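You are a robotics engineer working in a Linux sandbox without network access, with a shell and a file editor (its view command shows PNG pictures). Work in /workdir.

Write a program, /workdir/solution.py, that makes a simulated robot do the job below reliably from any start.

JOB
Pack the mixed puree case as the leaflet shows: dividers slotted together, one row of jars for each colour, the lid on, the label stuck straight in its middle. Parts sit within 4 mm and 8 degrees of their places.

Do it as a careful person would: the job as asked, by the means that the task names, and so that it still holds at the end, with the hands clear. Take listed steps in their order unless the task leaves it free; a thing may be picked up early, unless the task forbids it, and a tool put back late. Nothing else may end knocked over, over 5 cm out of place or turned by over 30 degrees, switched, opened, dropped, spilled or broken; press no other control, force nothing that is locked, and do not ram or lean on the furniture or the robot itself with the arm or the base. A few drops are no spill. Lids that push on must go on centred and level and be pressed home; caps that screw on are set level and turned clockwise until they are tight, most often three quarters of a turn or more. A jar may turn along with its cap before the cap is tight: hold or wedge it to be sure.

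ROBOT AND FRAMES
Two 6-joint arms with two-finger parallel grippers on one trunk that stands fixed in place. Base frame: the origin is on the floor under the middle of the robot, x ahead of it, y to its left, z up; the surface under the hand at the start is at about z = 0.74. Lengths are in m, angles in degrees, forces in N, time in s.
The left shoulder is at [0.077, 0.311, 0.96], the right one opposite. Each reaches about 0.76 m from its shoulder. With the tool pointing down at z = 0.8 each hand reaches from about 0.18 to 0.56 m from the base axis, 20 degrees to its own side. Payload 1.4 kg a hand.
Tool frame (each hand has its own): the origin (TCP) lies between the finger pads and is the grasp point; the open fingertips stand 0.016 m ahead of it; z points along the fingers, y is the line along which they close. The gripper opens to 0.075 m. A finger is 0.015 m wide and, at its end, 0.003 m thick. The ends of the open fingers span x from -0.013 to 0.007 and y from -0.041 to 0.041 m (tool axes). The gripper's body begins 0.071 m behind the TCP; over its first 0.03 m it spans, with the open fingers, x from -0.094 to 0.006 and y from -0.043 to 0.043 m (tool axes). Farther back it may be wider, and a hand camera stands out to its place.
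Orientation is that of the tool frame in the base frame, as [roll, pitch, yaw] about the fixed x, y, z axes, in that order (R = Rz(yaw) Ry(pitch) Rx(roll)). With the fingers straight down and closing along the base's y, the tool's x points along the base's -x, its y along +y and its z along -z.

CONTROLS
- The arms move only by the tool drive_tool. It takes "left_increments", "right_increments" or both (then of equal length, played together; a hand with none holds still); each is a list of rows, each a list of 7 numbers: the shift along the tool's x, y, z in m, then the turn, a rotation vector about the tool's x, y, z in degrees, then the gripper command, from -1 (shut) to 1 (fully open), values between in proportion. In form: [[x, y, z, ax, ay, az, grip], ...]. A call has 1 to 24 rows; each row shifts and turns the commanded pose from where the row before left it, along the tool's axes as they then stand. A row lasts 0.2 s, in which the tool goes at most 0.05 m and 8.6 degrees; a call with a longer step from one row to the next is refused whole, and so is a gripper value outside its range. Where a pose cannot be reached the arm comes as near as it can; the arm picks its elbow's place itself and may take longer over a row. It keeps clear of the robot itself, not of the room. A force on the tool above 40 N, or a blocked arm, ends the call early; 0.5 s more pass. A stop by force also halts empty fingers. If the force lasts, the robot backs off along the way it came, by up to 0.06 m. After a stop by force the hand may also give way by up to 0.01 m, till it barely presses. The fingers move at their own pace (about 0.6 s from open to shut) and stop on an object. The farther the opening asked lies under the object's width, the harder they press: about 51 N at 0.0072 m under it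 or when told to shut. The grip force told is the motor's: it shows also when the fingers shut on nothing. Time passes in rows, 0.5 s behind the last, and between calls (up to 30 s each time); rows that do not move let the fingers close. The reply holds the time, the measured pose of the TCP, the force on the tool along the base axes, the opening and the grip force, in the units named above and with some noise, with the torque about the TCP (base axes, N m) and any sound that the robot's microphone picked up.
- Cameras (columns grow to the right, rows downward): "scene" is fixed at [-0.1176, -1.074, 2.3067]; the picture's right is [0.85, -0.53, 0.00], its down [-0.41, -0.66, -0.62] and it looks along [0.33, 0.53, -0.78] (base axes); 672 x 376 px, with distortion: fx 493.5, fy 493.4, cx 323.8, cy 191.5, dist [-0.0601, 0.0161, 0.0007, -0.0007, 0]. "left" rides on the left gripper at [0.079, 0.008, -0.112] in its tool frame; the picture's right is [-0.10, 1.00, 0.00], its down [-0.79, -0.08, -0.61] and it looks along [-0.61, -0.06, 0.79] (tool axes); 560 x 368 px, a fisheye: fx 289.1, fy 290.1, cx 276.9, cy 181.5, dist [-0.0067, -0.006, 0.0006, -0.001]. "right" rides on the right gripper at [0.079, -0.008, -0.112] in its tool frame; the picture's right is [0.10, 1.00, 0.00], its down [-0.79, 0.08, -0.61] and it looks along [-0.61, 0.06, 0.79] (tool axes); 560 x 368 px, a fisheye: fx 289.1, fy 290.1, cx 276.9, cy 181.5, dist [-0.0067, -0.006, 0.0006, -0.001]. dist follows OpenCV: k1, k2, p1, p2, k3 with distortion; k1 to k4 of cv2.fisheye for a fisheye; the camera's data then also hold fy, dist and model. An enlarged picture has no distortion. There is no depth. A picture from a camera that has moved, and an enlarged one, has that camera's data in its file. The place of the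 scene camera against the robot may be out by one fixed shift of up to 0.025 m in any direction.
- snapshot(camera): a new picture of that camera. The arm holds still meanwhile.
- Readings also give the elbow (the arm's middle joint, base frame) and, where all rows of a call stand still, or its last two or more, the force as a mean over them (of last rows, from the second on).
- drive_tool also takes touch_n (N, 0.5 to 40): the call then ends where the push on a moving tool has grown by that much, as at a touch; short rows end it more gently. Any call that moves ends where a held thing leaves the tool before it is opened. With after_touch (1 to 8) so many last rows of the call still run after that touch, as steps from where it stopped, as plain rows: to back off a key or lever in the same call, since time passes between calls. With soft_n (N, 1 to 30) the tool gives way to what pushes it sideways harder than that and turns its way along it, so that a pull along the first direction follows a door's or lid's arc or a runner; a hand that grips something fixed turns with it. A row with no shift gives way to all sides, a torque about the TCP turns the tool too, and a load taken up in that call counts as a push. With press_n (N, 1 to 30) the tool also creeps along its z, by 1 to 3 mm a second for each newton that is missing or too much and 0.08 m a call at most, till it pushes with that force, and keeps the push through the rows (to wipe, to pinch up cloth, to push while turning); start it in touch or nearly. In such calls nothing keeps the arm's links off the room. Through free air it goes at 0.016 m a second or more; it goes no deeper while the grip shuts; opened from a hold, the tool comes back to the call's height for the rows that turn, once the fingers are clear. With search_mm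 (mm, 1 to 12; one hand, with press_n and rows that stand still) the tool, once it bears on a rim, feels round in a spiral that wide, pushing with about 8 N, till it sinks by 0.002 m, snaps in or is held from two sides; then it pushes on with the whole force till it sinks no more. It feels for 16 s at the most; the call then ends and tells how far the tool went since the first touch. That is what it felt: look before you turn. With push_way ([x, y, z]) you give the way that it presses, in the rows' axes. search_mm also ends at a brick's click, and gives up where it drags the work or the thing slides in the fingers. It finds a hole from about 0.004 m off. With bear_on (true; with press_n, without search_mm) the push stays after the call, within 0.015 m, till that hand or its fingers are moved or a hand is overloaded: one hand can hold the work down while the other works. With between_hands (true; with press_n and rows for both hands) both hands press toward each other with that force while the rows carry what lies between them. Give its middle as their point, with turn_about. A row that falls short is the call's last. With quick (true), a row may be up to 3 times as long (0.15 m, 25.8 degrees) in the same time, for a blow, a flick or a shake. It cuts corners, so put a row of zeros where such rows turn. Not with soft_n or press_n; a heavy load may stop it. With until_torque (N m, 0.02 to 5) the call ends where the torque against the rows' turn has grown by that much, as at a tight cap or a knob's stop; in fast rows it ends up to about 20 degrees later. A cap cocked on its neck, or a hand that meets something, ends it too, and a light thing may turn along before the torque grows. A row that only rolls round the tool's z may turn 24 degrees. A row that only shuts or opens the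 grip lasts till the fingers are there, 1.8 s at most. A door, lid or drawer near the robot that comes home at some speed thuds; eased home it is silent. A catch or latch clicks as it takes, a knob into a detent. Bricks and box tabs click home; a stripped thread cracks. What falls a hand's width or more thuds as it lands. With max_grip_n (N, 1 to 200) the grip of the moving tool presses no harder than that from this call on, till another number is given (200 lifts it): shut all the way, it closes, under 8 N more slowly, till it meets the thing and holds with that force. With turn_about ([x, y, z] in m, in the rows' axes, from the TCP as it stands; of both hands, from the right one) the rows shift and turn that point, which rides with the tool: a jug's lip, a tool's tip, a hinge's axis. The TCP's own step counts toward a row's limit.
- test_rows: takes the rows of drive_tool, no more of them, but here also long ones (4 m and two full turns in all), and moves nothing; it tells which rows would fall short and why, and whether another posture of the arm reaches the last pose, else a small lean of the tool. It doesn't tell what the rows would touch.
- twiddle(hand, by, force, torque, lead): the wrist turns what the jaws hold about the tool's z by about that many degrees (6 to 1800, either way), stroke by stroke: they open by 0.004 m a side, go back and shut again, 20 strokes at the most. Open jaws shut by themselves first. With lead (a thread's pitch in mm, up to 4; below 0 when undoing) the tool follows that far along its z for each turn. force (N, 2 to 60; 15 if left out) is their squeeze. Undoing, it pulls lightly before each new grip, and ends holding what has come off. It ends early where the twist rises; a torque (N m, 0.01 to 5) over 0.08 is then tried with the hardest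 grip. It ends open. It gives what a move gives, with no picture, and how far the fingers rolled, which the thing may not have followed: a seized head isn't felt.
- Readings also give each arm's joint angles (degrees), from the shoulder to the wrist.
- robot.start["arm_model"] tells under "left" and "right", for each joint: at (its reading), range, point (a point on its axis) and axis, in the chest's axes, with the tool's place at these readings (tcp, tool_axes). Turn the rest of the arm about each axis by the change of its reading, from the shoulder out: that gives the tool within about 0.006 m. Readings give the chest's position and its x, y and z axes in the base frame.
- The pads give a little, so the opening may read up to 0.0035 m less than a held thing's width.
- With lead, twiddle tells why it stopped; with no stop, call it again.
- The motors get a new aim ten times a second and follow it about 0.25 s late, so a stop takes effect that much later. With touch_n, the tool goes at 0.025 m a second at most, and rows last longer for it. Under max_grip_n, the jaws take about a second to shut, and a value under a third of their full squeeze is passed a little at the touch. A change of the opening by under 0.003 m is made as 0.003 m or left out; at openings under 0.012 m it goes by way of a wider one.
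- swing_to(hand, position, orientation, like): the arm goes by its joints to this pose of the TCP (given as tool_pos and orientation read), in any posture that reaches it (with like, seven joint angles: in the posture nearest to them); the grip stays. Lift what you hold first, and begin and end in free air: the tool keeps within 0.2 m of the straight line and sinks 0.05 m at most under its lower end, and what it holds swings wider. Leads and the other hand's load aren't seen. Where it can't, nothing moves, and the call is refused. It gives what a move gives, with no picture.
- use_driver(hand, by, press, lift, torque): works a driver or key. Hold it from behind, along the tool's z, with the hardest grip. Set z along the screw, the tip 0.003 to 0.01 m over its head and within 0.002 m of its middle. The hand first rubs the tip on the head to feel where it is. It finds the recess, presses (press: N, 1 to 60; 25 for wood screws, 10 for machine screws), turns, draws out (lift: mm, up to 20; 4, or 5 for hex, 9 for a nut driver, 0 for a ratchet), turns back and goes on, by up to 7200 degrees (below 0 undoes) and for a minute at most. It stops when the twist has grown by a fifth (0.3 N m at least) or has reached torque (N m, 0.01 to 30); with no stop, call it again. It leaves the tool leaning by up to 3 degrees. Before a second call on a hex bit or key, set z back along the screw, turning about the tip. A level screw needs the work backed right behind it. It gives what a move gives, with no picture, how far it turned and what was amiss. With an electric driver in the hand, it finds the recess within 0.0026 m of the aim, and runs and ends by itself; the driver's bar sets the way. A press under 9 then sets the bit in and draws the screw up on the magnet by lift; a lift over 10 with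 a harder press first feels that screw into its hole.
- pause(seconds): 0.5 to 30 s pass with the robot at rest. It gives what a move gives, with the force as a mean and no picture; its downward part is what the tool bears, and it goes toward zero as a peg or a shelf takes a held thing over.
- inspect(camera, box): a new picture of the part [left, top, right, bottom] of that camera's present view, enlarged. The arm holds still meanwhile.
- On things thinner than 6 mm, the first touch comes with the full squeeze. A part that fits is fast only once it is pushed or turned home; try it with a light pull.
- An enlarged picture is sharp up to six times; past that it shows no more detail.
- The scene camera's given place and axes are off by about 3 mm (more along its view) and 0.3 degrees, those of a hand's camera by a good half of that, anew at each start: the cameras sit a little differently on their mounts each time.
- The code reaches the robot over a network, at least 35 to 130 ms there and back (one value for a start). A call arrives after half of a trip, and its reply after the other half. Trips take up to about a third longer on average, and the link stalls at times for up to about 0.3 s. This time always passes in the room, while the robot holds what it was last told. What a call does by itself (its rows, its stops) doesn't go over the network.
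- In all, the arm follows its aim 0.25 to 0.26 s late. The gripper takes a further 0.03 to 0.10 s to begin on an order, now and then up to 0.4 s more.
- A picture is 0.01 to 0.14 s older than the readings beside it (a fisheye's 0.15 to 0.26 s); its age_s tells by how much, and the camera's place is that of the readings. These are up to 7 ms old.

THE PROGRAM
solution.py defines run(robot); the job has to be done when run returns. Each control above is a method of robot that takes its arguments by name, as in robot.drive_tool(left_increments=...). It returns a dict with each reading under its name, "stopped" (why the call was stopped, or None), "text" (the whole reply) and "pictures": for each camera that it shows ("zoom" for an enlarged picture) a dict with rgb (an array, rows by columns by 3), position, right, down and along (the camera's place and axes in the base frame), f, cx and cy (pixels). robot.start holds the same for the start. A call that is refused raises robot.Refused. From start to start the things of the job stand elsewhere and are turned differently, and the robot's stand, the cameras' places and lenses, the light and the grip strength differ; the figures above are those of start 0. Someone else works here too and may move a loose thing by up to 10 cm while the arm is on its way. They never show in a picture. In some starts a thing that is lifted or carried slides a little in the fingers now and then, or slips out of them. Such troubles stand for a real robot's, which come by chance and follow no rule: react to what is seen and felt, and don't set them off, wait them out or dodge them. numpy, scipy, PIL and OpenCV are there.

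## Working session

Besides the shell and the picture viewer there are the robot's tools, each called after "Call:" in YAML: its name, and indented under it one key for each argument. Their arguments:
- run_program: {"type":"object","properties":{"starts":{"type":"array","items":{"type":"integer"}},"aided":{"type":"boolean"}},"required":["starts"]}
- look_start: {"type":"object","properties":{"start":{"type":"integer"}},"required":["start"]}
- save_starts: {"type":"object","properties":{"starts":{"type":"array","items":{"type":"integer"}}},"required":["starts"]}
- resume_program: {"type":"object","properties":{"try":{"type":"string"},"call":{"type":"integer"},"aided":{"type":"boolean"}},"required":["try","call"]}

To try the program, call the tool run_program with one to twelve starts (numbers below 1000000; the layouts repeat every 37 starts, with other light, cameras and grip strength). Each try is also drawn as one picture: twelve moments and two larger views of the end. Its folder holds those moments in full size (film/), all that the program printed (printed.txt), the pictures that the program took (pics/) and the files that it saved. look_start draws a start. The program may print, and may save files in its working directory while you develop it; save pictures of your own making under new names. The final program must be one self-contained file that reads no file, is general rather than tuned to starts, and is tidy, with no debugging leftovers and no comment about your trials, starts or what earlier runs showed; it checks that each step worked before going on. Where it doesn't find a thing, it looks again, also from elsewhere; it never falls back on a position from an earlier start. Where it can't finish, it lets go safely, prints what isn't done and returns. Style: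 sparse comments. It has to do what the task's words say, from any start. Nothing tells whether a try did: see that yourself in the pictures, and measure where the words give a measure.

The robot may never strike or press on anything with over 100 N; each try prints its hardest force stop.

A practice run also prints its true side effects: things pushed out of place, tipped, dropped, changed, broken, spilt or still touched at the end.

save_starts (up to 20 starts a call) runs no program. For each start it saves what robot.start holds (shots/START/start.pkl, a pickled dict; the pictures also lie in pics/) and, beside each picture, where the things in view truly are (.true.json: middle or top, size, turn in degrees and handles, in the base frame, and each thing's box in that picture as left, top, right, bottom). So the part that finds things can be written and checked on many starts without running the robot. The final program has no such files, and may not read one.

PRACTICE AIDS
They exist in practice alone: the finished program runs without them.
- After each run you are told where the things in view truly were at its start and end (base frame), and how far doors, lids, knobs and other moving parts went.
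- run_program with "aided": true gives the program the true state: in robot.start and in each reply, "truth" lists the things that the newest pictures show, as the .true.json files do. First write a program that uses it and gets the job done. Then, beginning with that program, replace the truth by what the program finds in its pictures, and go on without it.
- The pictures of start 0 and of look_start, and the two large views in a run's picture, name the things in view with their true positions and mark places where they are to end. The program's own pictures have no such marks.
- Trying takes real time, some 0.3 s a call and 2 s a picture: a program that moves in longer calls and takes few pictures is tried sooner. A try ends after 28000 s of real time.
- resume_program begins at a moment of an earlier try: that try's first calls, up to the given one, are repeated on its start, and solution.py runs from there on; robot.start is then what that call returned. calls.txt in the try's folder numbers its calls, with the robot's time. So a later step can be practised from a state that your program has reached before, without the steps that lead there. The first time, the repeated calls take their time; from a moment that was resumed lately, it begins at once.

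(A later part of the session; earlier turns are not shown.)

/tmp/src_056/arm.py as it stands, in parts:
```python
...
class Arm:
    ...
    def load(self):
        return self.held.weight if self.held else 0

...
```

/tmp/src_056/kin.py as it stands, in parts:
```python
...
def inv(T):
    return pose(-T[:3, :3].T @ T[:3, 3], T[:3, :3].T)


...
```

View /workdir/runs/056_start42/film.png

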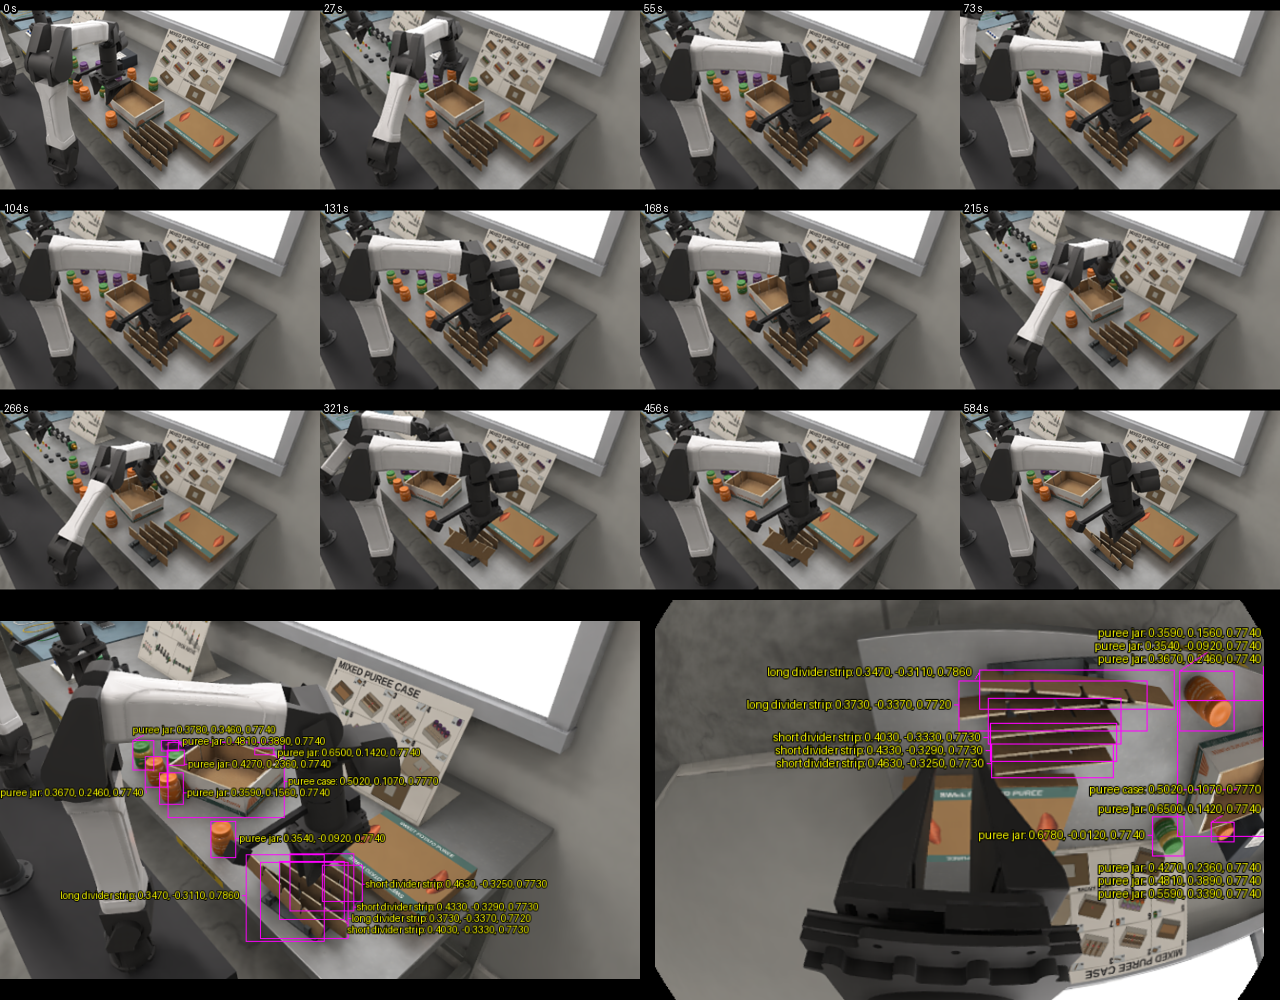

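```bash
cd /workdir; sed -n '/^#25\/62 note/,/^#39\/186/p' runs/056_start42/log.txt | grep -v "text \[\]" | cut -c1-200 | head -150
```

```text
#25/62 note slide right (0.4945 -0.0738 0.7400|[ 0.   0.  91.1]) (0.5249 -0.0435 0.7400|[ 0.  0. 83.]) (-0.0681 0.0860 0.0736|[180.  40. 180.])
#26/65 check right case n126/126 odd1.7 d[1.7 0.1 0.5] [-0.1  0.2  0. ]
#26/68 slid 0.0034 [ 0. -1.  0.] [0. 0. 0.]
#27/74 check right case n105/105 odd0.7 d[-0.2 -0.3 -0.5] [ 0.1  0.  -0.1]
#28/76 check right case n94/94 odd0.7 d[ 0.1 -0.6 -0.2] [-0. -0. -0.]
#29/80 check right rack n160/160 odd1.2 d[-1.   0.6  0.4] [ 0.1 -0.   0.1]
#30/83 check right rack n179/186 odd1.4 d[-0.6 -1.  -0.4] [-0.1  0.  -0.2]
#32/92 held long strip 1 n5/7 odd0.6 d[-0.   0.5  0. ] [ 0.   0.  -0.1]
#32/92 check right case n102/102 odd0.4 d[ 0.1 -0.   0.2] [-0.  -0.1 -0. ]
#32/94 sink 72.8 [ 0.7 -0.2  4.7]
#32/95 sink 70.8 [-0.1 -0.1  2. ]
#32/96 sink 69.1 [-0.4  0.   0.8]
#32/97 sink 65.5 [0.5 0.4 1.3]
#32/100 sink 60.7 [ 0.2  0.5 -5.7]
#32/101 sink 60.4 [-0.1  0.9 -5.7]
#32/102 sink 60.5 [-0.3  0.8 -6.1]
#32/102 note caught long strip 1 0.06053 0
#32/108 sink 64.6 [ 0.2 -0.2 -1.3]
#32/109 sink 61.6 [-0.3 -0.7 -2.3]
#32/110 sink 61.3 [-0.5 -1.6 -5.7]
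#32/111 sink 60.1 [-1.7 -1.4 -4.8]
#32/112 sink 59.8 [-1.7 -1.3 -5.7]
#32/113 sink 59.7 [-1.7 -1.4 -5.9]
#32/114 sink 58.3 [-1.7 -1.2 -4.6]
#32/115 sink 56.2 [-1.9 -1.1 -3.9]
#32/116 sink 53.5 [-2.5 -1.3 -3.3]
#32/117 sink 53.2 [-2.5 -1.3 -5.7]
#32/118 sink 53.0 [-2.6 -1.3 -5.9]
#32/119 sink 51.0 [-2.  -1.  -3.9]
#32/120 sink 50.5 [-2.1 -1.  -5.6]
#32/121 sink 50.3 [-2.1 -1.  -5.7]
#32/122 sink 47.1 [-2.3 -1.8 -2.8]
#32/123 sink 47.5 [-2.7 -2.  -3.2]
#32/124 sink 46.9 [-2.5 -1.9 -5.5]
#32/125 sink 46.5 [-2.4 -1.8 -5.5]
#32/125 note caught long strip 1 0.04646 2.5
#32/131 sink 49.0 [-0.8  2.3  1. ]
#32/132 sink 50.1 [-1.3  1.7 -1.1]
#32/133 sink 48.9 [-0.8  1.4 -3.9]
#32/134 sink 47.4 [-0.8  0.7 -4.5]
#32/135 sink 47.1 [-1.   0.2 -5.7]
#32/136 sink 46.1 [-0.8  0.3 -5. ]
#32/137 sink 46.0 [-0.8 -0.2 -5.8]
#32/137 note caught long strip 1 0.04596 -2.5
#32/143 sink 49.2 [-0.9 -1.7  1.6]
#32/144 sink 48.8 [-0.7 -1.7  0.4]
#32/145 sink 47.8 [-0.5 -1.8 -2.6]
#32/146 sink 47.4 [-0.5 -1.5 -2.2]
#32/147 sink 46.0 [-0.1 -1.4 -0.8]
#32/148 sink 46.2 [-0.5 -1.5 -5. ]
#32/149 sink 45.9 [-0.9 -1.6 -5.7]
#32/150 sink 45.6 [-0.9 -1.7 -5.6]
#32/150 note caught long strip 1 0.04557 5
#32/156 sink 50.6 [-3.1  2.8  0.2]
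#32/157 sink 50.2 [-2.4  2.6  0.4]
#32/158 sink 48.8 [-2.   1.5 -2.2]
#32/159 sink 49.5 [-2.4  1.  -2.9]
#32/160 sink 48.6 [-2.4  0.5 -2. ]
#32/161 sink 48.6 [-2.7  0.4 -6. ]
#32/161 note caught long strip 1 0.04863 -5
#32/162 note trouble the long strip 1 is caught on its way
#32/162 state 19
#33/167 check left case n67/117 odd4.3 d[ -1.7 -11.5  -2. ] [ 0.2 -0.2 -7.2]
#33/167 check left case n120/120 odd4.2 d[-35.2  -7.2  -2.1] [ 0.3 -0.1 -7.3]
#33/167 spot left case n120/120 odd0.5 d[-0.4 -1.6 -2. ] [ 0.4 -0.3  1. ] 0.586 (0.5260 -0.0770 0.7400|[ 0.  0. 75.])
#33/167 spot left case n120/120 odd3.8 d[  0.1 -26.2  -1.9] [ 0.5 -0.3  1. ] 0.2235 (0.5020 -0.0710 0.7400|[ 0.  0. 75.])
#33/167 spot left case None 0.2193 (0.5320 -0.0530 0.7400|[ 0.  0. 75.])
#33/167 spot left case None 0.1959 (0.5140 -0.1250 0.7400|[ 0.  0. 75.])
#33/167 spot left case None 0.1867 (0.5200 -0.1010 0.7400|[ 0.  0. 75.])
#34/169 check left case n124/124 odd1.8 d[-0.6  0.5 -1.3] [ 0.2 -0.  -0.1]
#35/172 held long strip 1 n0/7 odd0.0 d[0. 0. 0.] [0. 0. 0.]
#36/175 note trouble the case is not where it was
#36/175 state 19
#37/180 check left case n34/121 odd4.2 d[-15.5 -22.4   0.5] [-0.   0.  16.4]
#37/180 spot left case n52/52 odd0.7 d[ 0.7 -2.6  0.2] [-0.1 -0.3 -1.6] 0.2505 (0.4960 0.1060 0.7400|[  0.   0. 110.])
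#37/180 spot left case n50/57 odd0.6 d[0.9 0.5 1.7] [ 0.4 -0.5 -1.5] 0.2359 (0.4780 0.0670 0.7400|[ 0.  0. 20.])
#37/180 spot left case None 0.143 (0.5020 0.0760 0.7400|[ 0.  0. 20.])
#37/180 spot left case None 0.1402 (0.5260 0.0850 0.7400|[ 0.  0. 20.])
#37/180 spot left case None 0.1288 (0.5200 0.1150 0.7400|[  0.   0. 110.])
#38/182 check left case n95/95 odd2.7 d[-1.2  2.6 -0.6] [ 0.1 -0.  -0.2]
#38/183 clear purple jar 1 [450. 300. 740.]
#39/186 note trouble the purple jar 1 is not where it was
```

```bash
cd /workdir; cat src/dbg.py; cat tools/ov.py tools/pics.py tools/st.py; ls runs/056_start42 | head -30
```

```text
import pickle, traceback, warnings
warnings.simplefilter("ignore")
np.set_printoptions(precision=1, suppress=True, linewidth=200)
SHOTS = []
CALLS = [0]
class Counted:
    def __init__(s, robot): s._r = robot; s.start = robot.start; s.Refused = robot.Refused
    def __getattr__(s, k):
        f = getattr(s._r, k)
        def g(**kw):
            r = f(**kw); CALLS[0] += 1
            return r
        return g
def LOG(*a):
    out = []
    if a[0] == 'text' and not a[1]: return
    if a[0] == 'job': globals()['JOB'] = a[1]; return
    if a[0] == 'state': save_state(a[1], 'state_%d.pkl' % CALLS[0]); a = ('state', len(a[1].undone()))
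    for x in a:
        if isinstance(x, dict): out.append('n%d/%d odd%.1f d%s %s' % (x['count'], x['seen'].sum(), x['odd'], x['shift'][:3] * 1e3, np.degrees(x['shift'][3:])))
        elif isinstance(x, np.ndarray) and x.shape == (4, 4): out.append('(%.4f %.4f %.4f|%s)' % (*x[:3, 3], Rot.from_matrix(x[:3, :3]).as_euler('xyz', degrees=True)))
        elif isinstance(x, tuple): out.append('(' + ' '.join('%.3g' % v for v in x) + ')')
        elif isinstance(x, (float, np.floating)): out.append('%.4g' % x)
        else: out.append(str(x))
    if a[0] == 'check' and a[3] is None or a[0] == 'way': return
    with open('log.txt', 'a') as f: f.write('#%d/%d ' % (len(SHOTS), CALLS[0]) + ' '.join(out) + '\n')
def _picture(self, arm):
    reply = self.robot.snapshot(camera=arm.hand)
    q0 = arm.q.copy()
    s = Shot(reply['pictures'][arm.hand], arm)
    SHOTS.append(dict(q0=q0, q=arm.q.copy(), tag='', truth=reply.get('truth'), tool=arm.tool(), in_hand=arm.in_hand, hand=arm.hand, pic=s.pic, opening=arm.opening, link=s.link, mount=arm.mount, err=arm.err.copy(),
                      held={h: (a.held.name, a.tool() @ a.in_hand) for h, a in self.arms.items() if a.held},
                      things={t.name: self.where(t) for t in self.standing + list(self.packed) + list(self.strays)}))
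    return s
Bench.picture = _picture
MOVES = []
_follow = Arm.follow
def _f(self, path, *a, **k):
    q0, way = self.q.copy(), self.way.copy()
    _follow(self, path, *a, **k)
    MOVES.append(dict(hand=self.hand, k=len(SHOTS), n=len(path), q0=q0, way0=way, way=self.way.copy(), q=self.q.copy(), want=path[-1] - self.play, cmd=ik(self.hand, self.cmd)[0], w=self.held.weight if self.held else 0, bias=self.bias.copy(), fr=self.friction.copy()))
Arm.follow = _f
_init = Shot.__init__
def _shot(self, pic, arm):
    _init(self, pic, arm); self.pic = pic
Shot.__init__ = _shot
def save_state(job, path):
    n = lambda t: t and t.name
    arms = {h: {k: (n(v) if k == 'held' else v) for k, v in vars(a).items() if k not in ('robot', 'first', 'partner')} for h, a in job.arms.items()}
    pickle.dump(dict(arms=arms, cal=(job.cal.slots, job.cal.x, job.cal.P), standing=[n(t) for t in job.standing], rack=[n(t) for t in job.rack.strips],
                     packed={n(t): T for t, T in job.packed.items()}, strays={n(t): T for t, T in job.strays.items()}, rest={k: v for k, v in vars(job).items() if isinstance(v, (np.ndarray, float, int))}), open(path, 'wb'))
def load_state(robot, path):
    S = pickle.load(open(path, 'rb'))
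    def init(a, robot, hand): a.robot = robot; a.first = None; vars(a).update(S['arms'][hand]); a.correct(a.err)
    Arm.__init__ = init
    job = Job(robot); job.jars = [Jar(c, i) for c in Jar.HUES for i in range(4)]
    by = {t.name: t for t in job.jars + job.strips + [job.case, job.rack, job.lid, job.label]}; by[None] = None
    job.cal.slots, job.cal.x, job.cal.P = S['cal']; vars(job).update(S['rest'])
    if job.lid_on: job.lid.z = job.lid.level = .818
    job.standing = [by[n] for n in S['standing']]; job.rack.strips = [by[n] for n in S['rack']]; job.packed = {by[n]: T for n, T in S['packed'].items()}
    job.strays = {by[n]: T for n, T in S.get('strays', {}).items()}
    for a in job.arms.values(): a.held = by[a.held]
    return job
_run = run
def run(robot):
    try: _run(Counted(robot))
    except Exception: LOG(traceback.format_exc()); print(traceback.format_exc().splitlines()[-1][:150])
    if 'JOB' in globals(): save_state(JOB, 'state.pkl')
    pickle.dump(dict(log=SHOTS, moves=MOVES, truth=robot.start.get('truth')), open('log.pkl', 'wb'))
"""ov.py cols scale RUN k.. : pictures with held things' expected outlines"""
from t_label import *
from t_label import g
S=logged(sys.argv[3]);ims=[]
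import itertools
for k in sys.argv[4:]:
    s=S[int(k)-1];im=np.array(s.e['pic']['rgb']).copy()
    for h,(n,T) in list(s.e['held'].items())+[(None,x) for x in s.e['things'].items() if x[0] in('case','lid','label','rack')]:
        sol={'lid':Lid,'case':Case,'label':Label,'rack':Rack}.get(n,Jar if 'jar' in n else None)
        if sol is None: continue
        P=outline_balls(sol.solids)[:,:3];Q=apply(inv(s.camera())@T,P);uv=s.project(Q[Q[:,2]>.01])
        for u in uv:
            if np.isfinite(u).all() and abs(u).max()<2000: cv2.circle(im,tuple(int(v) for v in u),1,(255,0,0) if h else (0,255,255),-1)
    cv2.putText(im,k,(5,25),0,.9,(255,255,0),2);ims.append(im)
grid(ims,int(sys.argv[1]),scale=float(sys.argv[2]))
"""pics.py cols scale RUN k k [RUN k ...]  (k = the #index of the log)"""
from t_label import *
ims=[]
for k in sys.argv[3:]:
    if 'start' in k: L=pickle.load(open('/workdir/runs/'+k+'/log.pkl','rb'))['log'];continue
    im=np.array(L[int(k)-1]['pic']['rgb']).copy();cv2.putText(im,k,(5,25),0,.9,(255,255,0),2);ims.append(im)
grid(ims,int(sys.argv[1]),scale=float(sys.argv[2]))
"state(run, file): a Job from a saved state, on the kinematic mock"
from sim import *
import sim
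dbg=open('/workdir/src/dbg.py').read()
g['pickle']=pickle
exec(dbg[dbg.index('def load_state'):dbg.index('_run = run')],g)
def state(run,name='state.pkl'):
    import re
    r=Fake(int(re.search(r'start(\d+)',run)[1])%37);job=g['load_state'](r,f'/workdir/runs/{run}/{name}');r.job=job
    for h,a in job.arms.items(): r.cmd[h]=a.cmd;r.q[h]=a.q;r.open[h]=a.opening
    return job

Bench.picture=lambda self,arm:Pic(arm)
Bench.check=lambda *a,**k:True
exec(open('/workdir/tools/stubs.py').read(),g)
calls.txt
film
film.png
log.pkl
log.txt
pics
printed.txt
solution.py
state.pkl
state_0.pkl
state_162.pkl
state_175.pkl
state_186.pkl
state_196.pkl
state_206.pkl
state_216.pkl
```

```bash
cd /workdir/tools; timeout 200 python ov.py 2 1.25 056_start42 31 32 33 34 35 36; cat > t_truth.py <<'E'
"""t_truth.py RUN word k.. : truth of things with that word at pictures"""
import pickle,sys,numpy as np
L=pickle.load(open('/workdir/runs/'+sys.argv[1]+'/log.pkl','rb'))['log']
ks=[int(k) for k in sys.argv[3:]] or range(1,len(L)+1)
last=None
for k in ks:
    e=L[k-1]
    out=[{a:b for a,b in t.items() if a not in('box','handles','size','boxes')} for t in (e['truth'] or []) if sys.argv[2] in t['name']]
    if out and (out!=last or len(sys.argv)>3): print(k,e['hand'],out); last=out
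E
python t_truth.py 056_start42 case | cut -c1-250; python t_truth.py 056_start42 long 30 31 32 33 34 35 36 | cut -c1-450
```

```text
1 left [{'name': 'puree case', 'centre': [0.499, -0.073, 0.777], 'yaw': -89.0, 'tilt': 0, 'foot_top_z': [0.74, 0.815]}]
27 right [{'name': 'puree case', 'centre': [0.53, -0.042, 0.777], 'yaw': -97.0, 'tilt': 0, 'foot_top_z': [0.74, 0.815]}]
33 left [{'name': 'puree case', 'centre': [0.533, -0.079, 0.777], 'yaw': -104.0, 'tilt': 0, 'foot_top_z': [0.74, 0.815]}]
35 right [{'name': 'puree case', 'centre': [0.502, 0.106, 0.777], 'yaw': -72.0, 'tilt': 0, 'foot_top_z': [0.74, 0.815]}]
37 left [{'name': 'puree case', 'centre': [0.502, 0.107, 0.777], 'yaw': -72.0, 'tilt': 0, 'foot_top_z': [0.74, 0.815]}]
30 right [{'name': 'long divider strip', 'centre': [0.346, -0.315, 0.772], 'yaw': -89.0, 'tilt': 0, 'foot_top_z': [0.748, 0.796]}, {'name': 'long divider strip', 'centre': [0.376, -0.315, 0.772], 'yaw': -89.0, 'tilt': 0, 'foot_top_z': [0.748, 0.796]}]
31 right [{'name': 'long divider strip', 'centre': [0.346, -0.315, 0.772], 'yaw': -89.0, 'tilt': 0, 'foot_top_z': [0.748, 0.796]}, {'name': 'long divider strip', 'centre': [0.376, -0.315, 0.772], 'yaw': -89.0, 'tilt': 0, 'foot_top_z': [0.748, 0.796]}]
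32 right [{'name': 'long divider strip', 'centre': [0.56, -0.049, 0.852], 'yaw': 83.0, 'tilt': 7, 'foot_top_z': [0.814, 0.889]}, {'name': 'long divider strip', 'centre': [0.377, -0.315, 0.772], 'yaw': -89.0, 'tilt': 0, 'foot_top_z': [0.748, 0.796]}]
33 left [{'name': 'long divider strip', 'centre': [0.29, -0.454, 0.949], 'yaw': -9.0, 'tilt': 48, 'foot_top_z': [0.848, 1.05]}, {'name': 'long divider strip', 'centre': [0.377, -0.315, 0.772], 'yaw': -89.0, 'tilt': 0, 'foot_top_z': [0.748, 0.796]}]
34 left [{'name': 'long divider strip', 'centre': [0.29, -0.454, 0.949], 'yaw': -9.0, 'tilt': 48, 'foot_top_z': [0.847, 1.05]}, {'name': 'long divider strip', 'centre': [0.377, -0.315, 0.772], 'yaw': -89.0, 'tilt': 0, 'foot_top_z': [0.748, 0.796]}]
35 right [{'name': 'long divider strip', 'centre': [0.571, -0.097, 0.844], 'yaw': 74.0, 'tilt': 20, 'foot_top_z': [0.783, 0.906]}, {'name': 'long divider strip', 'centre': [0.377, -0.315, 0.772], 'yaw': -89.0, 'tilt': 0, 'foot_top_z': [0.748, 0.796]}]
36 left [{'name': 'long divider strip', 'centre': [0.571, -0.097, 0.844], 'yaw': 74.0, 'tilt': 20, 'foot_top_z': [0.783, 0.906]}, {'name': 'long divider strip', 'centre': [0.377, -0.315, 0.772], 'yaw': -89.0, 'tilt': 0, 'foot_top_z': [0.748, 0.796]}]
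```

View /tmp/m.png

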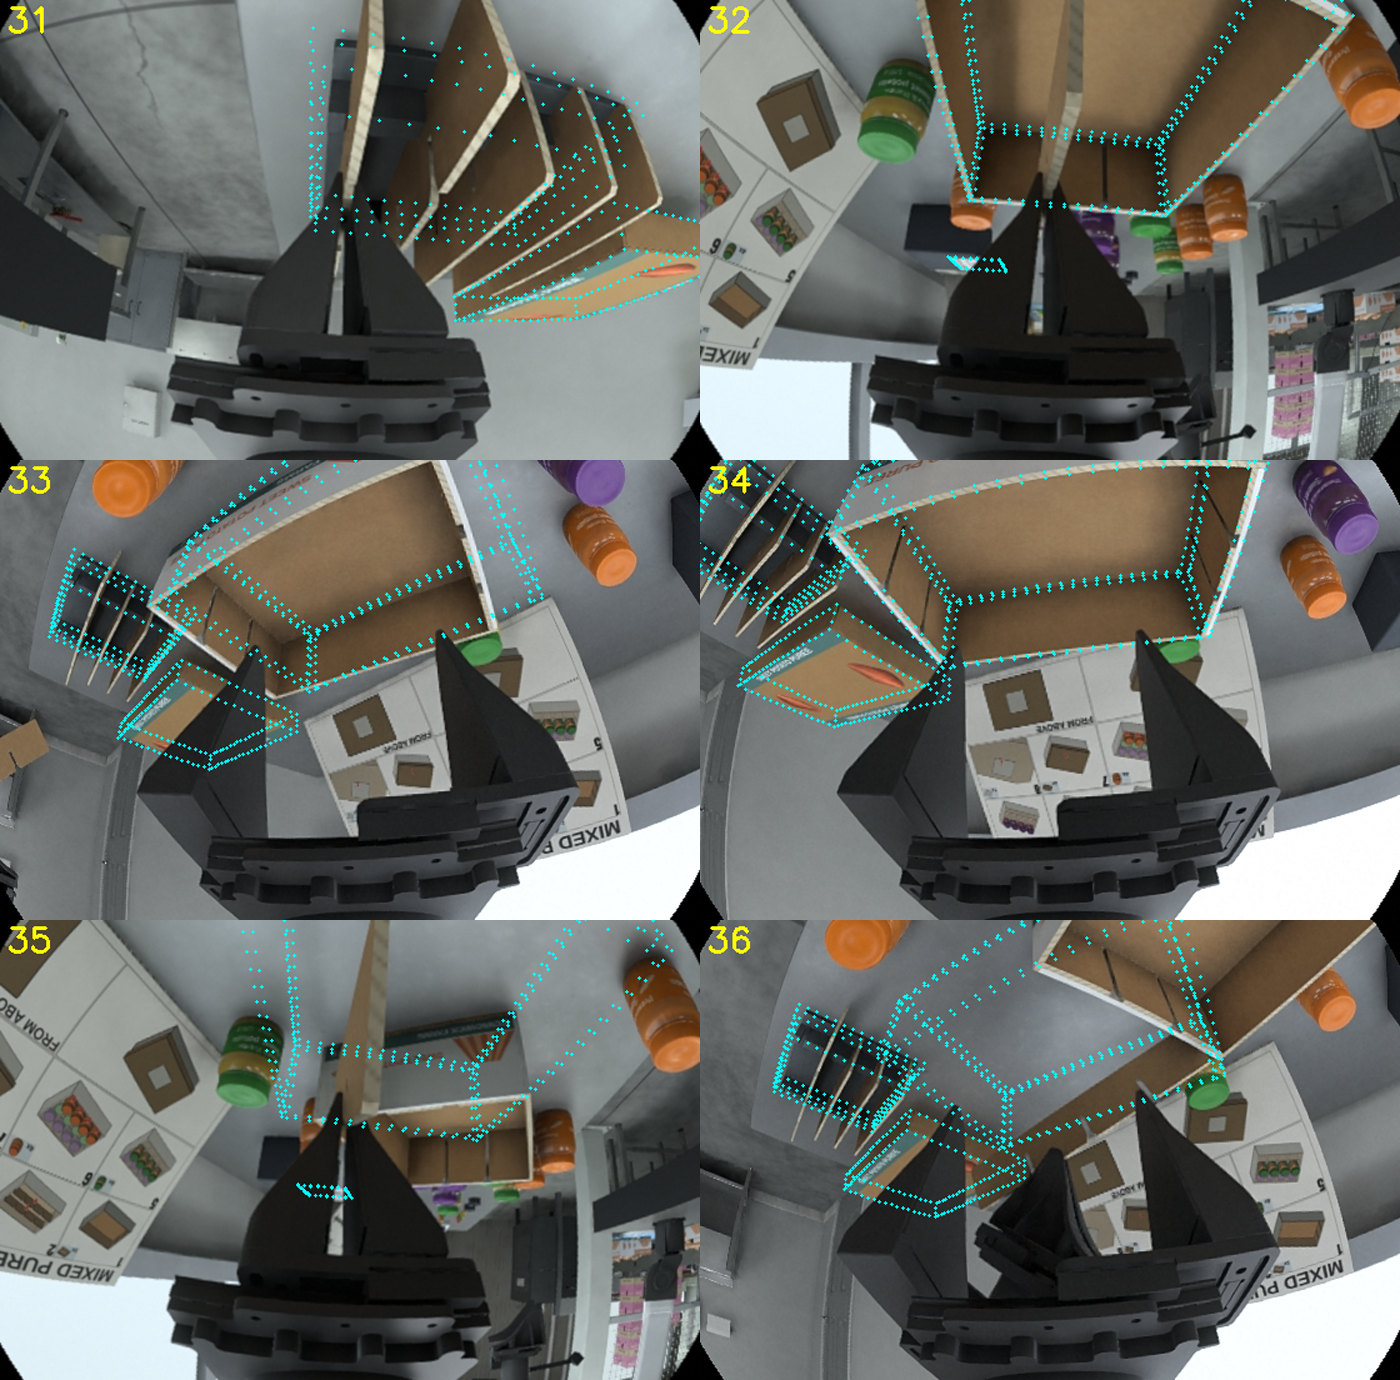

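```bash
cd /workdir/tools; cat > t_sl.py <<'E'
import pickle,sys,glob,numpy as np
for run in sorted(sum([glob.glob('/workdir/runs/%s_*'%p) for p in sys.argv[1:]],[])):
    try: L=pickle.load(open(run+'/log.pkl','rb'))['log']
    except Exception: continue
    prev=None;out=[]
    for k,e in enumerate(L):
        h=e['held'].get('right')
        if h and 'strip' in h[0] and e['hand']=='right' and e['truth']:
            T=h[1]; hh=.048 if 'long' in h[0] else .05
            c=T[:3,3]-T[:3,2]*hh/2
            if c[2]<.8: continue
            c0=[t for t in e['truth'] if 'strip' in t['name'] and h[0][:4] in t['name']]
            if not c0: continue
            t=min(c0,key=lambda t:np.linalg.norm(t['centre']-c))
            ct=[t for t in e['truth'] if 'case' in t['name']]
            off=np.r_[np.array(ct[0]['centre'][:2])-e['things']['case'][:2,3],0] if ct else np.zeros(3)
            d=np.array(t['centre'])-c-off
            tilt=np.degrees(np.arccos(T[2,2]))
            a=.115 if 'long' in h[0] else .0825
            foot=c[2]-abs(T[2,0])*a-T[2,2]*hh/2
            ih=np.linalg.inv(e['in_hand'])
            out.append('%d:%s al%.0f z%.0f ft%.0f t%d/%.0f g%.0f'%(k+1,h[0][0],d@T[:3,0]*1e3,d[2]*1e3,(t['foot_top_z'][0]-foot)*1e3,t['tilt'],tilt,ih[0,3]*1e3))
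    print(run.split('/')[-1],' | '.join(out))
E
timeout 550 python t_sl.py 049 050 051 056
```

```text
049_start11 26:l al-0 z-0 ft0 t3/3 g-35 | 31:l al-0 z-1 ft-1 t3/3 g-21 | 36:s al-0 z0 ft-0 t5/5 g-11 | 41:s al-0 z0 ft1 t5/5 g-9 | 46:s al0 z-1 ft-0 t5/5 g-12
049_start13 26:l al0 z-0 ft-0 t4/4 g-26 | 31:l al0 z-0 ft1 t4/4 g-21 | 36:s al1 z-0 ft0 t5/5 g-10 | 41:s al1 z-0 ft1 t5/5 g-12
049_start15 26:l al-2 z1 ft-1 t3/3 g-26 | 31:l al-2 z-2 ft3 t0/3 g-20 | 37:s al1 z-1 ft-1 t5/5 g-10 | 42:s al-1 z-1 ft-1 t5/5 g-11 | 47:s al1 z-1 ft0 t5/5 g-13
050_start10 26:l al2 z-0 ft-1 t3/3 g-22 | 31:l al1 z1 ft0 t4/4 g-21 | 36:s al1 z-1 ft-0 t5/4 g-9 | 41:s al0 z-1 ft-0 t5/5 g-11 | 46:s al-1 z-0 ft0 t5/5 g-9
050_start14 26:l al2 z1 ft0 t4/3 g-22 | 31:l al-0 z0 ft-0 t3/3 g-22 | 36:s al-0 z-0 ft-1 t5/5 g10 | 41:s al-0 z-0 ft0 t5/5 g10 | 46:s al0 z0 ft-0 t5/5 g11
050_start17 26:l al1 z0 ft0 t3/3 g-22 | 31:l al0 z-4 ft1 t1/3 g-21 | 36:s al0 z0 ft0 t5/5 g-10 | 41:s al2 z-1 ft-2 t5/5 g-11 | 46:s al0 z-2 ft-2 t5/5 g-11
050_start19 26:l al-0 z-0 ft-0 t4/3 g-21 | 31:l al0 z-0 ft-1 t4/4 g-21 | 36:s al2 z1 ft1 t5/5 g-12 | 41:s al1 z-0 ft1 t5/5 g-10 | 46:s al0 z-1 ft0 t4/5 g-10
051_start1 22:l al1 z-0 ft0 t3/3 g-20 | 27:l al0 z0 ft-0 t3/3 g-22 | 32:s al0 z1 ft0 t5/5 g-9 | 37:s al0 z0 ft0 t5/5 g-10 | 42:s al-1 z0 ft0 t5/5 g-13
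051_start14 26:l al0 z0 ft0 t4/4 g-22 | 31:l al1 z0 ft-1 t4/3 g-21 | 36:s al-0 z0 ft-1 t5/5 g10 | 41:s al0 z1 ft-0 t5/4 g10 | 46:s al0 z-1 ft-1 t5/5 g10
051_start16 32:l al0 z-1 ft0 t3/3 g-24 | 37:l al1 z-0 ft1 t3/3 g-22 | 42:s al-1 z-0 ft-0 t5/5 g-10 | 47:s al0 z0 ft0 t5/5 g-12 | 52:s al0 z1 ft1 t5/5 g-14
051_start18 22:l al0 z0 ft-0 t4/4 g-21 | 27:l al-1 z-0 ft-1 t3/3 g-22 | 32:s al-0 z0 ft1 t4/5 g-12 | 37:s al1 z0 ft-0 t5/5 g-10 | 42:s al-0 z-1 ft-1 t5/5 g-10
051_start6 26:l al-1 z-0 ft1 t3/3 g-21 | 31:l al0 z0 ft0 t4/3 g-22 | 36:s al-0 z-0 ft-1 t5/5 g-10 | 41:s al-1 z-1 ft-1 t5/5 g-10 | 46:s al1 z-1 ft-1 t5/5 g-10
051_start7 26:l al-2 z-0 ft-0 t3/3 g-18 | 31:l al0 z-0 ft-1 t4/3 g-20 | 36:s al0 z-0 ft0 t5/5 g-10 | 41:s al1 z-1 ft-1 t5/5 g-10 | 46:s al2 z-1 ft-1 t5/5 g-10
056_start37 22:l al-1 z-0 ft-1 t3/3 g-34 | 27:l al-2 z-0 ft-1 t4/4 g-22 | 32:s al-0 z-0 ft-1 t5/5 g-10 | 37:s al0 z-1 ft-1 t5/5 g-10 | 42:s al1 z-1 ft-1 t5/5 g-10
056_start39 22:l al3 z-0 ft-0 t4/3 g34 | 27:l al-1 z-1 ft-1 t4/4 g20 | 32:s al-1 z-1 ft-1 t5/5 g11 | 37:s al-1 z-1 ft-1 t4/4 g9 | 42:s al1 z-1 ft-1 t5/5 g13
056_start40 26:l al-1 z1 ft0 t3/3 g-21 | 31:l al-0 z-0 ft0 t4/4 g-36 | 36:s al-0 z1 ft2 t4/5 g-10 | 41:s al1 z-0 ft0 t5/5 g-11 | 46:s al1 z1 ft1 t5/5 g-14
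056_start41 38:l al-2 z0 ft1 t3/3 g26 | 43:l al0 z0 ft0 t4/4 g22 | 48:s al-1 z-0 ft-0 t4/4 g10 | 53:s al-0 z0 ft0 t4/4 g11 | 58:s al-0 z-1 ft-1 t4/4 g13
056_start42 32:l al-2 z-10 ft-18 t7/3 g-37 | 35:l al-179 z-19 ft-49 t20/4 g-37
056_start43 26:l al-1 z1 ft-0 t4/4 g-21 | 31:l al1 z1 ft0 t3/3 g-20 | 36:s al-0 z-1 ft-0 t5/5 g-9 | 41:s al-1 z-1 ft-1 t5/5 g-9 | 46:s al-0 z-0 ft-0 t5/5 g-10
056_start44 26:l al0 z0 ft-0 t4/4 g-18 | 31:l al1 z0 ft0 t4/3 g-20 | 36:s al-1 z-1 ft0 t5/5 g-9 | 41:s al-0 z-1 ft-1 t5/5 g-9 | 46:s al1 z-0 ft-1 t5/5 g-10
056_start45 22:l al-1 z1 ft-0 t4/4 g-21 | 27:l al0 z0 ft0 t4/4 g21 | 32:s al-1 z-1 ft-1 t5/5 g10 | 37:s al-0 z-1 ft-1 t5/5 g10 | 42:s al0 z-0 ft-1 t5/5 g10
056_start46 22:l al-0 z-0 ft-0 t3/3 g-21 | 27:l al1 z0 ft0 t4/4 g-21 | 32:s al-0 z-0 ft1 t5/5 g-10 | 37:s al-0 z0 ft0 t5/5 g-10 | 42:s al0 z-0 ft-1 t4/5 g-11
056_start48 26:l al-1 z1 ft-0 t4/3 g-20 | 31:l al0 z-0 ft-0 t4/4 g-20 | 36:s al-1 z-1 ft-1 t5/5 g-9 | 41:s al-0 z-0 ft-0 t5/5 g-10 | 46:s al-1 z-0 ft-0 t5/5 g-10
056_start50 38:l al1 z1 ft1 t4/3 g-20 | 43:l al1 z1 ft-0 t4/4 g-22 | 48:s al1 z0 ft0 t5/5 g-10 | 53:s al1 z1 ft1 t5/5 g-10 | 58:s al1 z-1 ft-0 t5/5 g-10
056_start52 58:l al0 z-0 ft-0 t3/3 g-25 | 63:l al1 z-0 ft0 t4/4 g-22 | 68:s al1 z0 ft0 t5/5 g-10 | 73:s al1 z0 ft-0 t4/4 g-10 | 78:s al1 z-1 ft-0 t5/5 g-11
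```

```bash
cd /workdir/tools; cat t_label.py | head -40; cat dev.py | head -40; cd ..; for s in 39 41 45 52; do echo == $s; cat runs/056_start$s/printed.txt | tail -3 | cut -c1-400; grep -E " (note|stopped|clear|laid|corners) " runs/056_start$s/log.txt | cut -c1-180 | head -40; done
```

```text
from dev import *
g=load('kin','view','track','shot','arm','world','find','models','room');globals().update(g)
class logged:
    def __init__(s,path): s.L=pickle.load(open(path if '/' in path else f'/workdir/runs/{path}/log.pkl','rb'))['log']
    def __len__(s): return len(s.L)
    def __getitem__(s,k):
        if isinstance(k,slice): return (s[i] for i in range(*k.indices(len(s.L))))
        e=s.L[k];a=FakeArm(e['hand'],e['mount']);a.opening=e['opening'];a.q=e['link'].copy();a.err=e['err'][:18]
        if len(e['err'])>18: a.q+=e['err'][18:]*(a.q-[0,.4,1.4,1.,1.57,0])
        t=Shot(e['pic'],a);t.e=e;return t
def top(s,c,z,half=.08,res=.0004):
    x,y=np.meshgrid(np.arange(half,-half,-res),np.arange(half,-half,-res),indexing='ij')
    P=np.stack([x+c[0],y+c[1],0*x+z],-1);v,seen=s.at(s.raw.astype(np.float32),P);return v*(.3+.7*seen[...,None])
if __name__=='__main__':
    ims=[]
    import re
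    for st in (3,0,13):
        S=logged(f'/workdir/runs/015_start{st}/log.pkl')
        c=[float(v) for v in re.search(r'label \S+ \((\S+) (\S+)',open(f'/workdir/runs/015_start{st}/log.txt').read()).groups()]
        print(st,len(S),c)
        ims+=[top(s,c,.815,.08,.0006) for s in S[-4:]]
    grid(ims,4)
import sys,pickle,json,glob
import numpy as np,cv2
from PIL import Image
np.set_printoptions(precision=3,suppress=True,linewidth=200)
def load(*names):
    g={'LOG':lambda *a:None}
    exec(''.join(open(f'/workdir/src/{n}.py').read() for n in names),g)
    return g
def grid(ims,cols,out='/tmp/m.png',scale=1):
    ims=[cv2.resize(i,None,fx=scale,fy=scale,interpolation=cv2.INTER_AREA if scale<1 else cv2.INTER_CUBIC) if scale!=1 else i for i in ims]
    ims=[np.dstack([i]*3) if i.ndim==2 else i for i in ims]
    h=max(i.shape[0] for i in ims);w=max(i.shape[1] for i in ims)
    W=np.zeros((h*((len(ims)+cols-1)//cols),w*cols,3),np.uint8)
    for k,i in enumerate(ims): W[k//cols*h:k//cols*h+i.shape[0],k%cols*w:k%cols*w+i.shape[1]]=np.clip(i,0,255)
    Image.fromarray(W).save(out)
def dots(im,uv,col=(255,0,255),s=1):
    for u,v in np.asarray(uv).reshape(-1,2):
        u=int(round((u+.5)*s-.5));v=int(round((v+.5)*s-.5))
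        if 0<=u<im.shape[1] and 0<=v<im.shape[0]: im[v:v+2,u:u+2]=col
    return im
class FakeArm:
    def __init__(s,hand,mount): s.hand,s.mount,s.err,s.q,s.play,s.opening=hand,mount,np.zeros(18),np.zeros(6),np.zeros(6),.075
    def link(s): return s.q
    def tool(s):
        T=np.eye(4);T[2,3]=50;return T
    @property
    def partner(s):
        p=FakeArm('left' if s.hand=='right' else 'right',None);p.q=np.array([2.5 if p.hand=='left' else -2.5,0,1.5,1.5,1.5,0]);return p
    def moved_to(s,q): pass
    told_mount=np.eye(4)
def shots(g,path):
    L=pickle.load(open(path,'rb'));arms={};out=[]
    for e in L['log']:
        a=arms.setdefault(e['hand'],FakeArm(e['hand'],e['mount']));a.opening=e['opening'];a.q=e['link']
        s=g['Shot'](e['pic'],a);s.tag=e['tag'];out.append(s)
    return arms,out,L.get('truth')
== 39
Not done: lid, label. Gave up because the lid does not go home.
#86/557 note caught green jar 3 0.04741 [0. 0.]
#86/571 note caught green jar 3 0.04646 [-2.5 -2.4]
#119/800 note strain 1.496
#119/800 note lid plan (0.5551 -0.2480 0.7691|[ 0.  0. -7.]) [ 15. -90.  18.  12.]
#122/817 note trouble the lid is not seen in the hand
#126/831 note trouble the lid is not seen in the hand
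#133/874 corners [-1.7 15.7 15.9 33.3] [ 10.5 -51.9]
#134/885 corners [23.8 22.4 22.3 20.9] [  0.8 -32.4]
#135/895 corners [23.4 21.8 21.9 20.3] [  3.5 -21.1]
#136/905 corners [23.5 21.9 21.7 20.1] [ -5.  -16.9]
#137/915 corners [23.5 21.2 22.7 20.3] [ -3.2 -14.6]
#137/922 note trouble the lid does not go home
#138/926 corners [24.  21.8 22.9 20.7] [  0.1 -12. ]
#139/936 corners [23.9 22.8 22.4 21.3] [ 0.1 -7.2]
#140/946 corners [23.9 22.7 23.7 22.5] [ 6.2 11.6]
#141/956 corners [24.5 22.4 22.4 20.2] [ 7.  14.6]
#142/966 corners [24.3 22.1 22.3 20. ] [ 7.1 13.8]
#142/973 note trouble the lid does not go home
#143/977 corners [24.3 22.  22.9 20.5] [ 7.3 11.3]
#144/987 corners [24.3 22.2 22.4 20.2] [ 6.6 11.9]
#145/997 corners [24.3 22.  22.6 20.3] [ 7. 12.]
#146/1007 corners [24.6 22.2 22.9 20.5] [ 6.7 11.7]
#147/1017 corners [24.8 22.3 23.1 20.7] [ 7.1 11.7]
#147/1024 note trouble the lid does not go home
#148/1028 corners [24.7 22.5 22.6 20.4] [6.6 9.1]
#149/1038 corners [23.6 21.3 21.8 19.5] [6.1 9.7]
#150/1048 corners [24.1 21.9 21.9 19.8] [6.1 9.1]
#151/1058 corners [24.2 21.8 22.5 20. ] [6.5 9.1]
#152/1068 corners [24.1 21.9 22.3 20. ] [6.1 9.2]
#152/1075 note trouble the lid does not go home
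#153/1079 corners [24.3 22.2 22.4 20.3] [6.7 7.8]
#154/1089 corners [24.1 21.8 22.3 20. ] [6.5 9. ]
#155/1099 corners [24.3 22.  22.5 20.2] [6.8 9. ]
#156/1109 corners [24.5 22.3 22.6 20.5] [6.7 9.1]
#157/1119 corners [24.3 21.8 22.5 20. ] [6.5 9.4]
#157/1126 note trouble the lid does not go home
== 41
Not done: green jar 3, green jar 4, orange jar 1, orange jar 2, orange jar 3, orange jar 4, lid, label. Gave up because there is no way to take the fallen green jar 4.
#18/43 clear green jar 1 [ 625. -150.  740.]
#24/60 clear orange jar 4 [625. 100. 740.]
#31/81 note slide right (0.4619 -0.0318 0.7400|[ 0.   0.  95.5]) (0.4757 -0.0002 0.7400|[ 0.   0.  95.5]) (-0.1165 0.0684 0.0757|[180.  28.  90.])
#81/474 note trouble the purple jar 3 is not where it was
#96/514 note slide left (0.4799 -0.0014 0.7400|[ 0.   0.  94.5]) (0.4648 -0.0013 0.7400|[ 0.   0.  94.6]) (0.0084 0.0860 0.0757|[180.  28.  -0.])
#102/543 note trouble the purple jar 3 is not where it was
#119/589 note trouble the purple jar 3 is not where it was
#161/784 note lost green jar 3 stopped in row 10 (right hand): the held thing left the tool; the commanded pose is now the measured one
#161/784 stopped right the green jar 3 slipped out
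#161/784 note trouble the green jar 3 slipped out
#175/820 note stray green jar 4 0.6911 (0.6664 -0.1217 0.7655|[-88.8  90.    0. ])
#175/820 note trouble there is no way to take the fallen green jar 4
#189/854 note stray green jar 4 0.5872 (0.6879 -0.0700 0.7509|[   0.    60.3 -145.6])
#192/861 note sighted green jar 4 0.69 (0.6583 -0.1207 0.7655|[-83.5  90.    0. ])
#192/861 note trouble there is no way to take the fallen green jar 4
#212/908 note stray green jar 4 0.659 (0.6657 -0.1206 0.7655|[-90.4  90.    0. ])
#212/908 note trouble there is no way to take the fallen green jar 4
#232/954 note stray green jar 4 0.6687 (0.6632 -0.1204 0.7655|[-87.1  90.    0. ])
#232/954 note trouble there is no way to take the fallen green jar 4
#252/1000 note stray green jar 4 0.6192 (0.6629 -0.1212 0.7655|[-86.8  90.    0. ])
#252/1000 note trouble there is no way to take the fallen green jar 4
#272/1046 note stray green jar 4 0.6928 (0.6627 -0.1206 0.7655|[-87.3  90.    0. ])
#272/1046 note trouble there is no way to take the fallen green jar 4
== 45
Not done: lid, label. Gave up because the lid is not where it was.
#50/316 note trouble the purple jar 2 is not where it was
#132/844 note strain 1.583
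#132/844 note lid plan (0.4539 -0.4390 0.7694|[ 0.   0.  -6.6]) [-15.  90.  36.  24.]
#133/853 note lost lid stopped in row 4 (right hand): the held thing left the tool; the commanded pose is now the measured one
#133/853 stopped right the lid slipped out
#133/853 note trouble the lid slipped out
#156/910 note trouble the lid is not to be seen
#173/952 note strain 1.548
#173/952 note lid plan (0.3655 -0.5314 0.7648|[ 0.   0.  62.1]) [-15.  90.  24.  24.]
#174/955 note trouble the lid is not where it was
#196/1008 note strain 1.434
#196/1008 note lid plan (0.3695 -0.5324 0.7653|[ 0.   0.  62.3]) [-15.  90.  24.  24.]
#197/1011 note trouble the lid is not where it was
#219/1063 note strain 1.322
#219/1063 note lid plan (0.3707 -0.5315 0.7663|[ 0.   0.  62.3]) [-15.  90.  24.  18.]
#220/1066 note trouble the lid is not where it was
#242/1118 note strain 1.314
#242/1118 note lid plan (0.3693 -0.5298 0.7666|[ 0.   0.  62.1]) [-15.  90.  24.  18.]
#243/1121 note trouble the lid is not where it was
#265/1173 note strain 1.297
#265/1173 note lid plan (0.3694 -0.5282 0.7672|[ 0.   0.  62.2]) [-15.  90.  18.  18.]
#266/1177 note trouble the lid is not where it was
== 52
Not done: lid, label. Gave up because the lid is not seen in the hand.
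#18/43 clear green jar 4 [550. 200. 740.]
#20/48 note trouble the green jar 4 is not where it was
#34/85 clear green jar 2 [550. 200. 740.]
#41/107 note slide left (0.5411 -0.1237 0.7400|[ 0.   0.  87.3]) (0.5262 -0.0934 0.7400|[ 0.   0.  87.3]) (0.1165 0.0711 0.0736|[180.  40.  90.])
#44/123 clear purple jar 4 [475. 325. 740.]
#51/145 note slide right (0.5253 -0.0951 0.7400|[ 0.   0.  87.2]) (0.4945 -0.0947 0.7400|[ 0.   0.  95.4]) (-0.0111 0.0860 0.0736|[180.  40. 180.])
#121/685 note trouble there is no way to bring the green jar 4 to its cell
#136/722 note slide right (0.4960 -0.0951 0.7400|[ 0.   0.  94.2]) (0.4958 -0.1246 0.7400|[ 0.   0.  94.3]) (-0.1165 0.0084 0.0757|[180.  28.  90.])
#150/814 note caught orange jar 4 0.04884 [0. 1.]
#171/979 note strain 1.479
#171/979 note lid plan (0.5869 -0.3435 0.7696|[0.  0.  4.4]) [  0. -90.  12.  12.]
#174/999 note trouble the lid is not seen in the hand
#178/1014 note trouble the lid is not seen in the hand
#182/1030 note trouble the lid is not seen in the hand
#186/1048 note trouble the lid is not seen in the hand
#186/1049 stopped left stopped in row 6 (left hand): the force on the tool passed its limit at 40 N (the readings are from after the stop); the commanded pose is now the measured o
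#186/1049 note trouble stopped in row 6 (left hand): the force on the tool passed its limit at 40 N (the readings are from after the stop); the commanded pose is now the measured o
#190/1066 note trouble the lid is not seen in the hand
#194/1087 note trouble the lid is not seen in the hand
```

```bash
cd /workdir/tools; grep -v "text \[\]" ../runs/056_start39/log.txt | sed -n '/^#119\/800 note strain/,/^#134\/885/p' | cut -c1-200; timeout 200 python ov.py 3 .9 056_start39 120 121 122 126 130 131 132 133 140;  python t_truth.py 056_start39 lid | tail -12 | cut -c1-250
```

```text
#119/800 note strain 1.496
#119/800 note lid plan (0.5551 -0.2480 0.7691|[ 0.  0. -7.]) [ 15. -90.  18.  12.]
#120/804 check right lid n82/88 odd1.8 d[-1.4 -1.  -0.9] [-0.1  0.  -0.2]
#120/809 pinched 0.033 0.03496
#121/815 check left case n122/122 odd0.6 d[ 0.9 -1.2 -0. ] [0. 0. 0.]
#122/817 watch lid None
#122/817 note trouble the lid is not seen in the hand
#122/817 state 2
#123/823 check left case n105/105 odd0.8 d[ 0.1  0.1 -0.6] [ 0.1 -0.  -0. ]
#124/825 check left case n98/98 odd1.6 d[-1.3  1.2 -0.1] [ 0.   0.  -0.1]
#125/829 check left case n122/122 odd0.3 d[ 0.3 -0.3  0. ] [ 0.   0.  -0.1]
#126/831 watch lid None
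#126/831 note trouble the lid is not seen in the hand
#126/831 state 2
#127/837 check left case n106/106 odd0.6 d[ 0.5  0.1 -0.3] [0.1 0.  0.1]
#128/839 check left case n97/97 odd2.9 d[-3.  -1.1  0.8] [-0.1  0.1 -0.1]
#129/843 check left case n122/122 odd0.5 d[ 0.9  0.7 -0.2] [ 0.   0.  -0.1]
#130/846 watch lid n30/36 odd2.4 d[-12.4   3.4   3.6] [ 0.5 -0.  -3.1]
#130/846 check left case n36/71 odd0.4 d[-0.1 -0.4 -0.1] [0.  0.  0.1]
#131/849 watch lid n32/40 odd2.4 d[ 1.9 -2.2  2.4] [-0.4 -0.1  0.1]
#131/857 lid 2 [ 18.8  63.6 -15.7] [-23.1  40.  -27.5]
#131/858 lid 3 [ 14.7  67.5 -12.3] [-28.   43.3 -23.4]
#131/859 lid 4 [ 15.9  64.7 -12.5] [-27.3  40.9 -26.2]
#132/872 lid on None
#132/872 spot right lid n65/131 odd2.1 d[-9.3 -6.5 -3. ] [ 1.6  0.6 -3. ] 0.4564 (0.5020 -0.0410 0.8180|[ 0.  0. 70.])
#132/872 spot right lid n135/136 odd5.4 d[-18.4   4.4  17. ] [ 7.9 -5.7  3.1] 0.3489 (0.4930 -0.0650 0.8180|[ 0.  0. 70.])
#132/872 spot right lid None 0.2922 (0.5110 -0.0170 0.8180|[ 0.  0. 70.])
#132/872 spot right lid None 0.2769 (0.4810 -0.0980 0.8180|[ 0.  0. 70.])
#132/872 spot right lid None 0.182 (0.4720 -0.1220 0.8180|[ 0.  0. 70.])
#133/874 lid on n116/117 odd4.8 d[-10.5   7.    1.9] [ 7.4 -4.7  5.2]
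#133/874 corners [-1.7 15.7 15.9 33.3] [ 10.5 -51.9]
#133/879 press [ 25.6 -65.5   2.6]
#134/885 lid on n151/151 odd4.7 d[15.7 15.1 16.4] [-0.6  0.4 -0.5]
```

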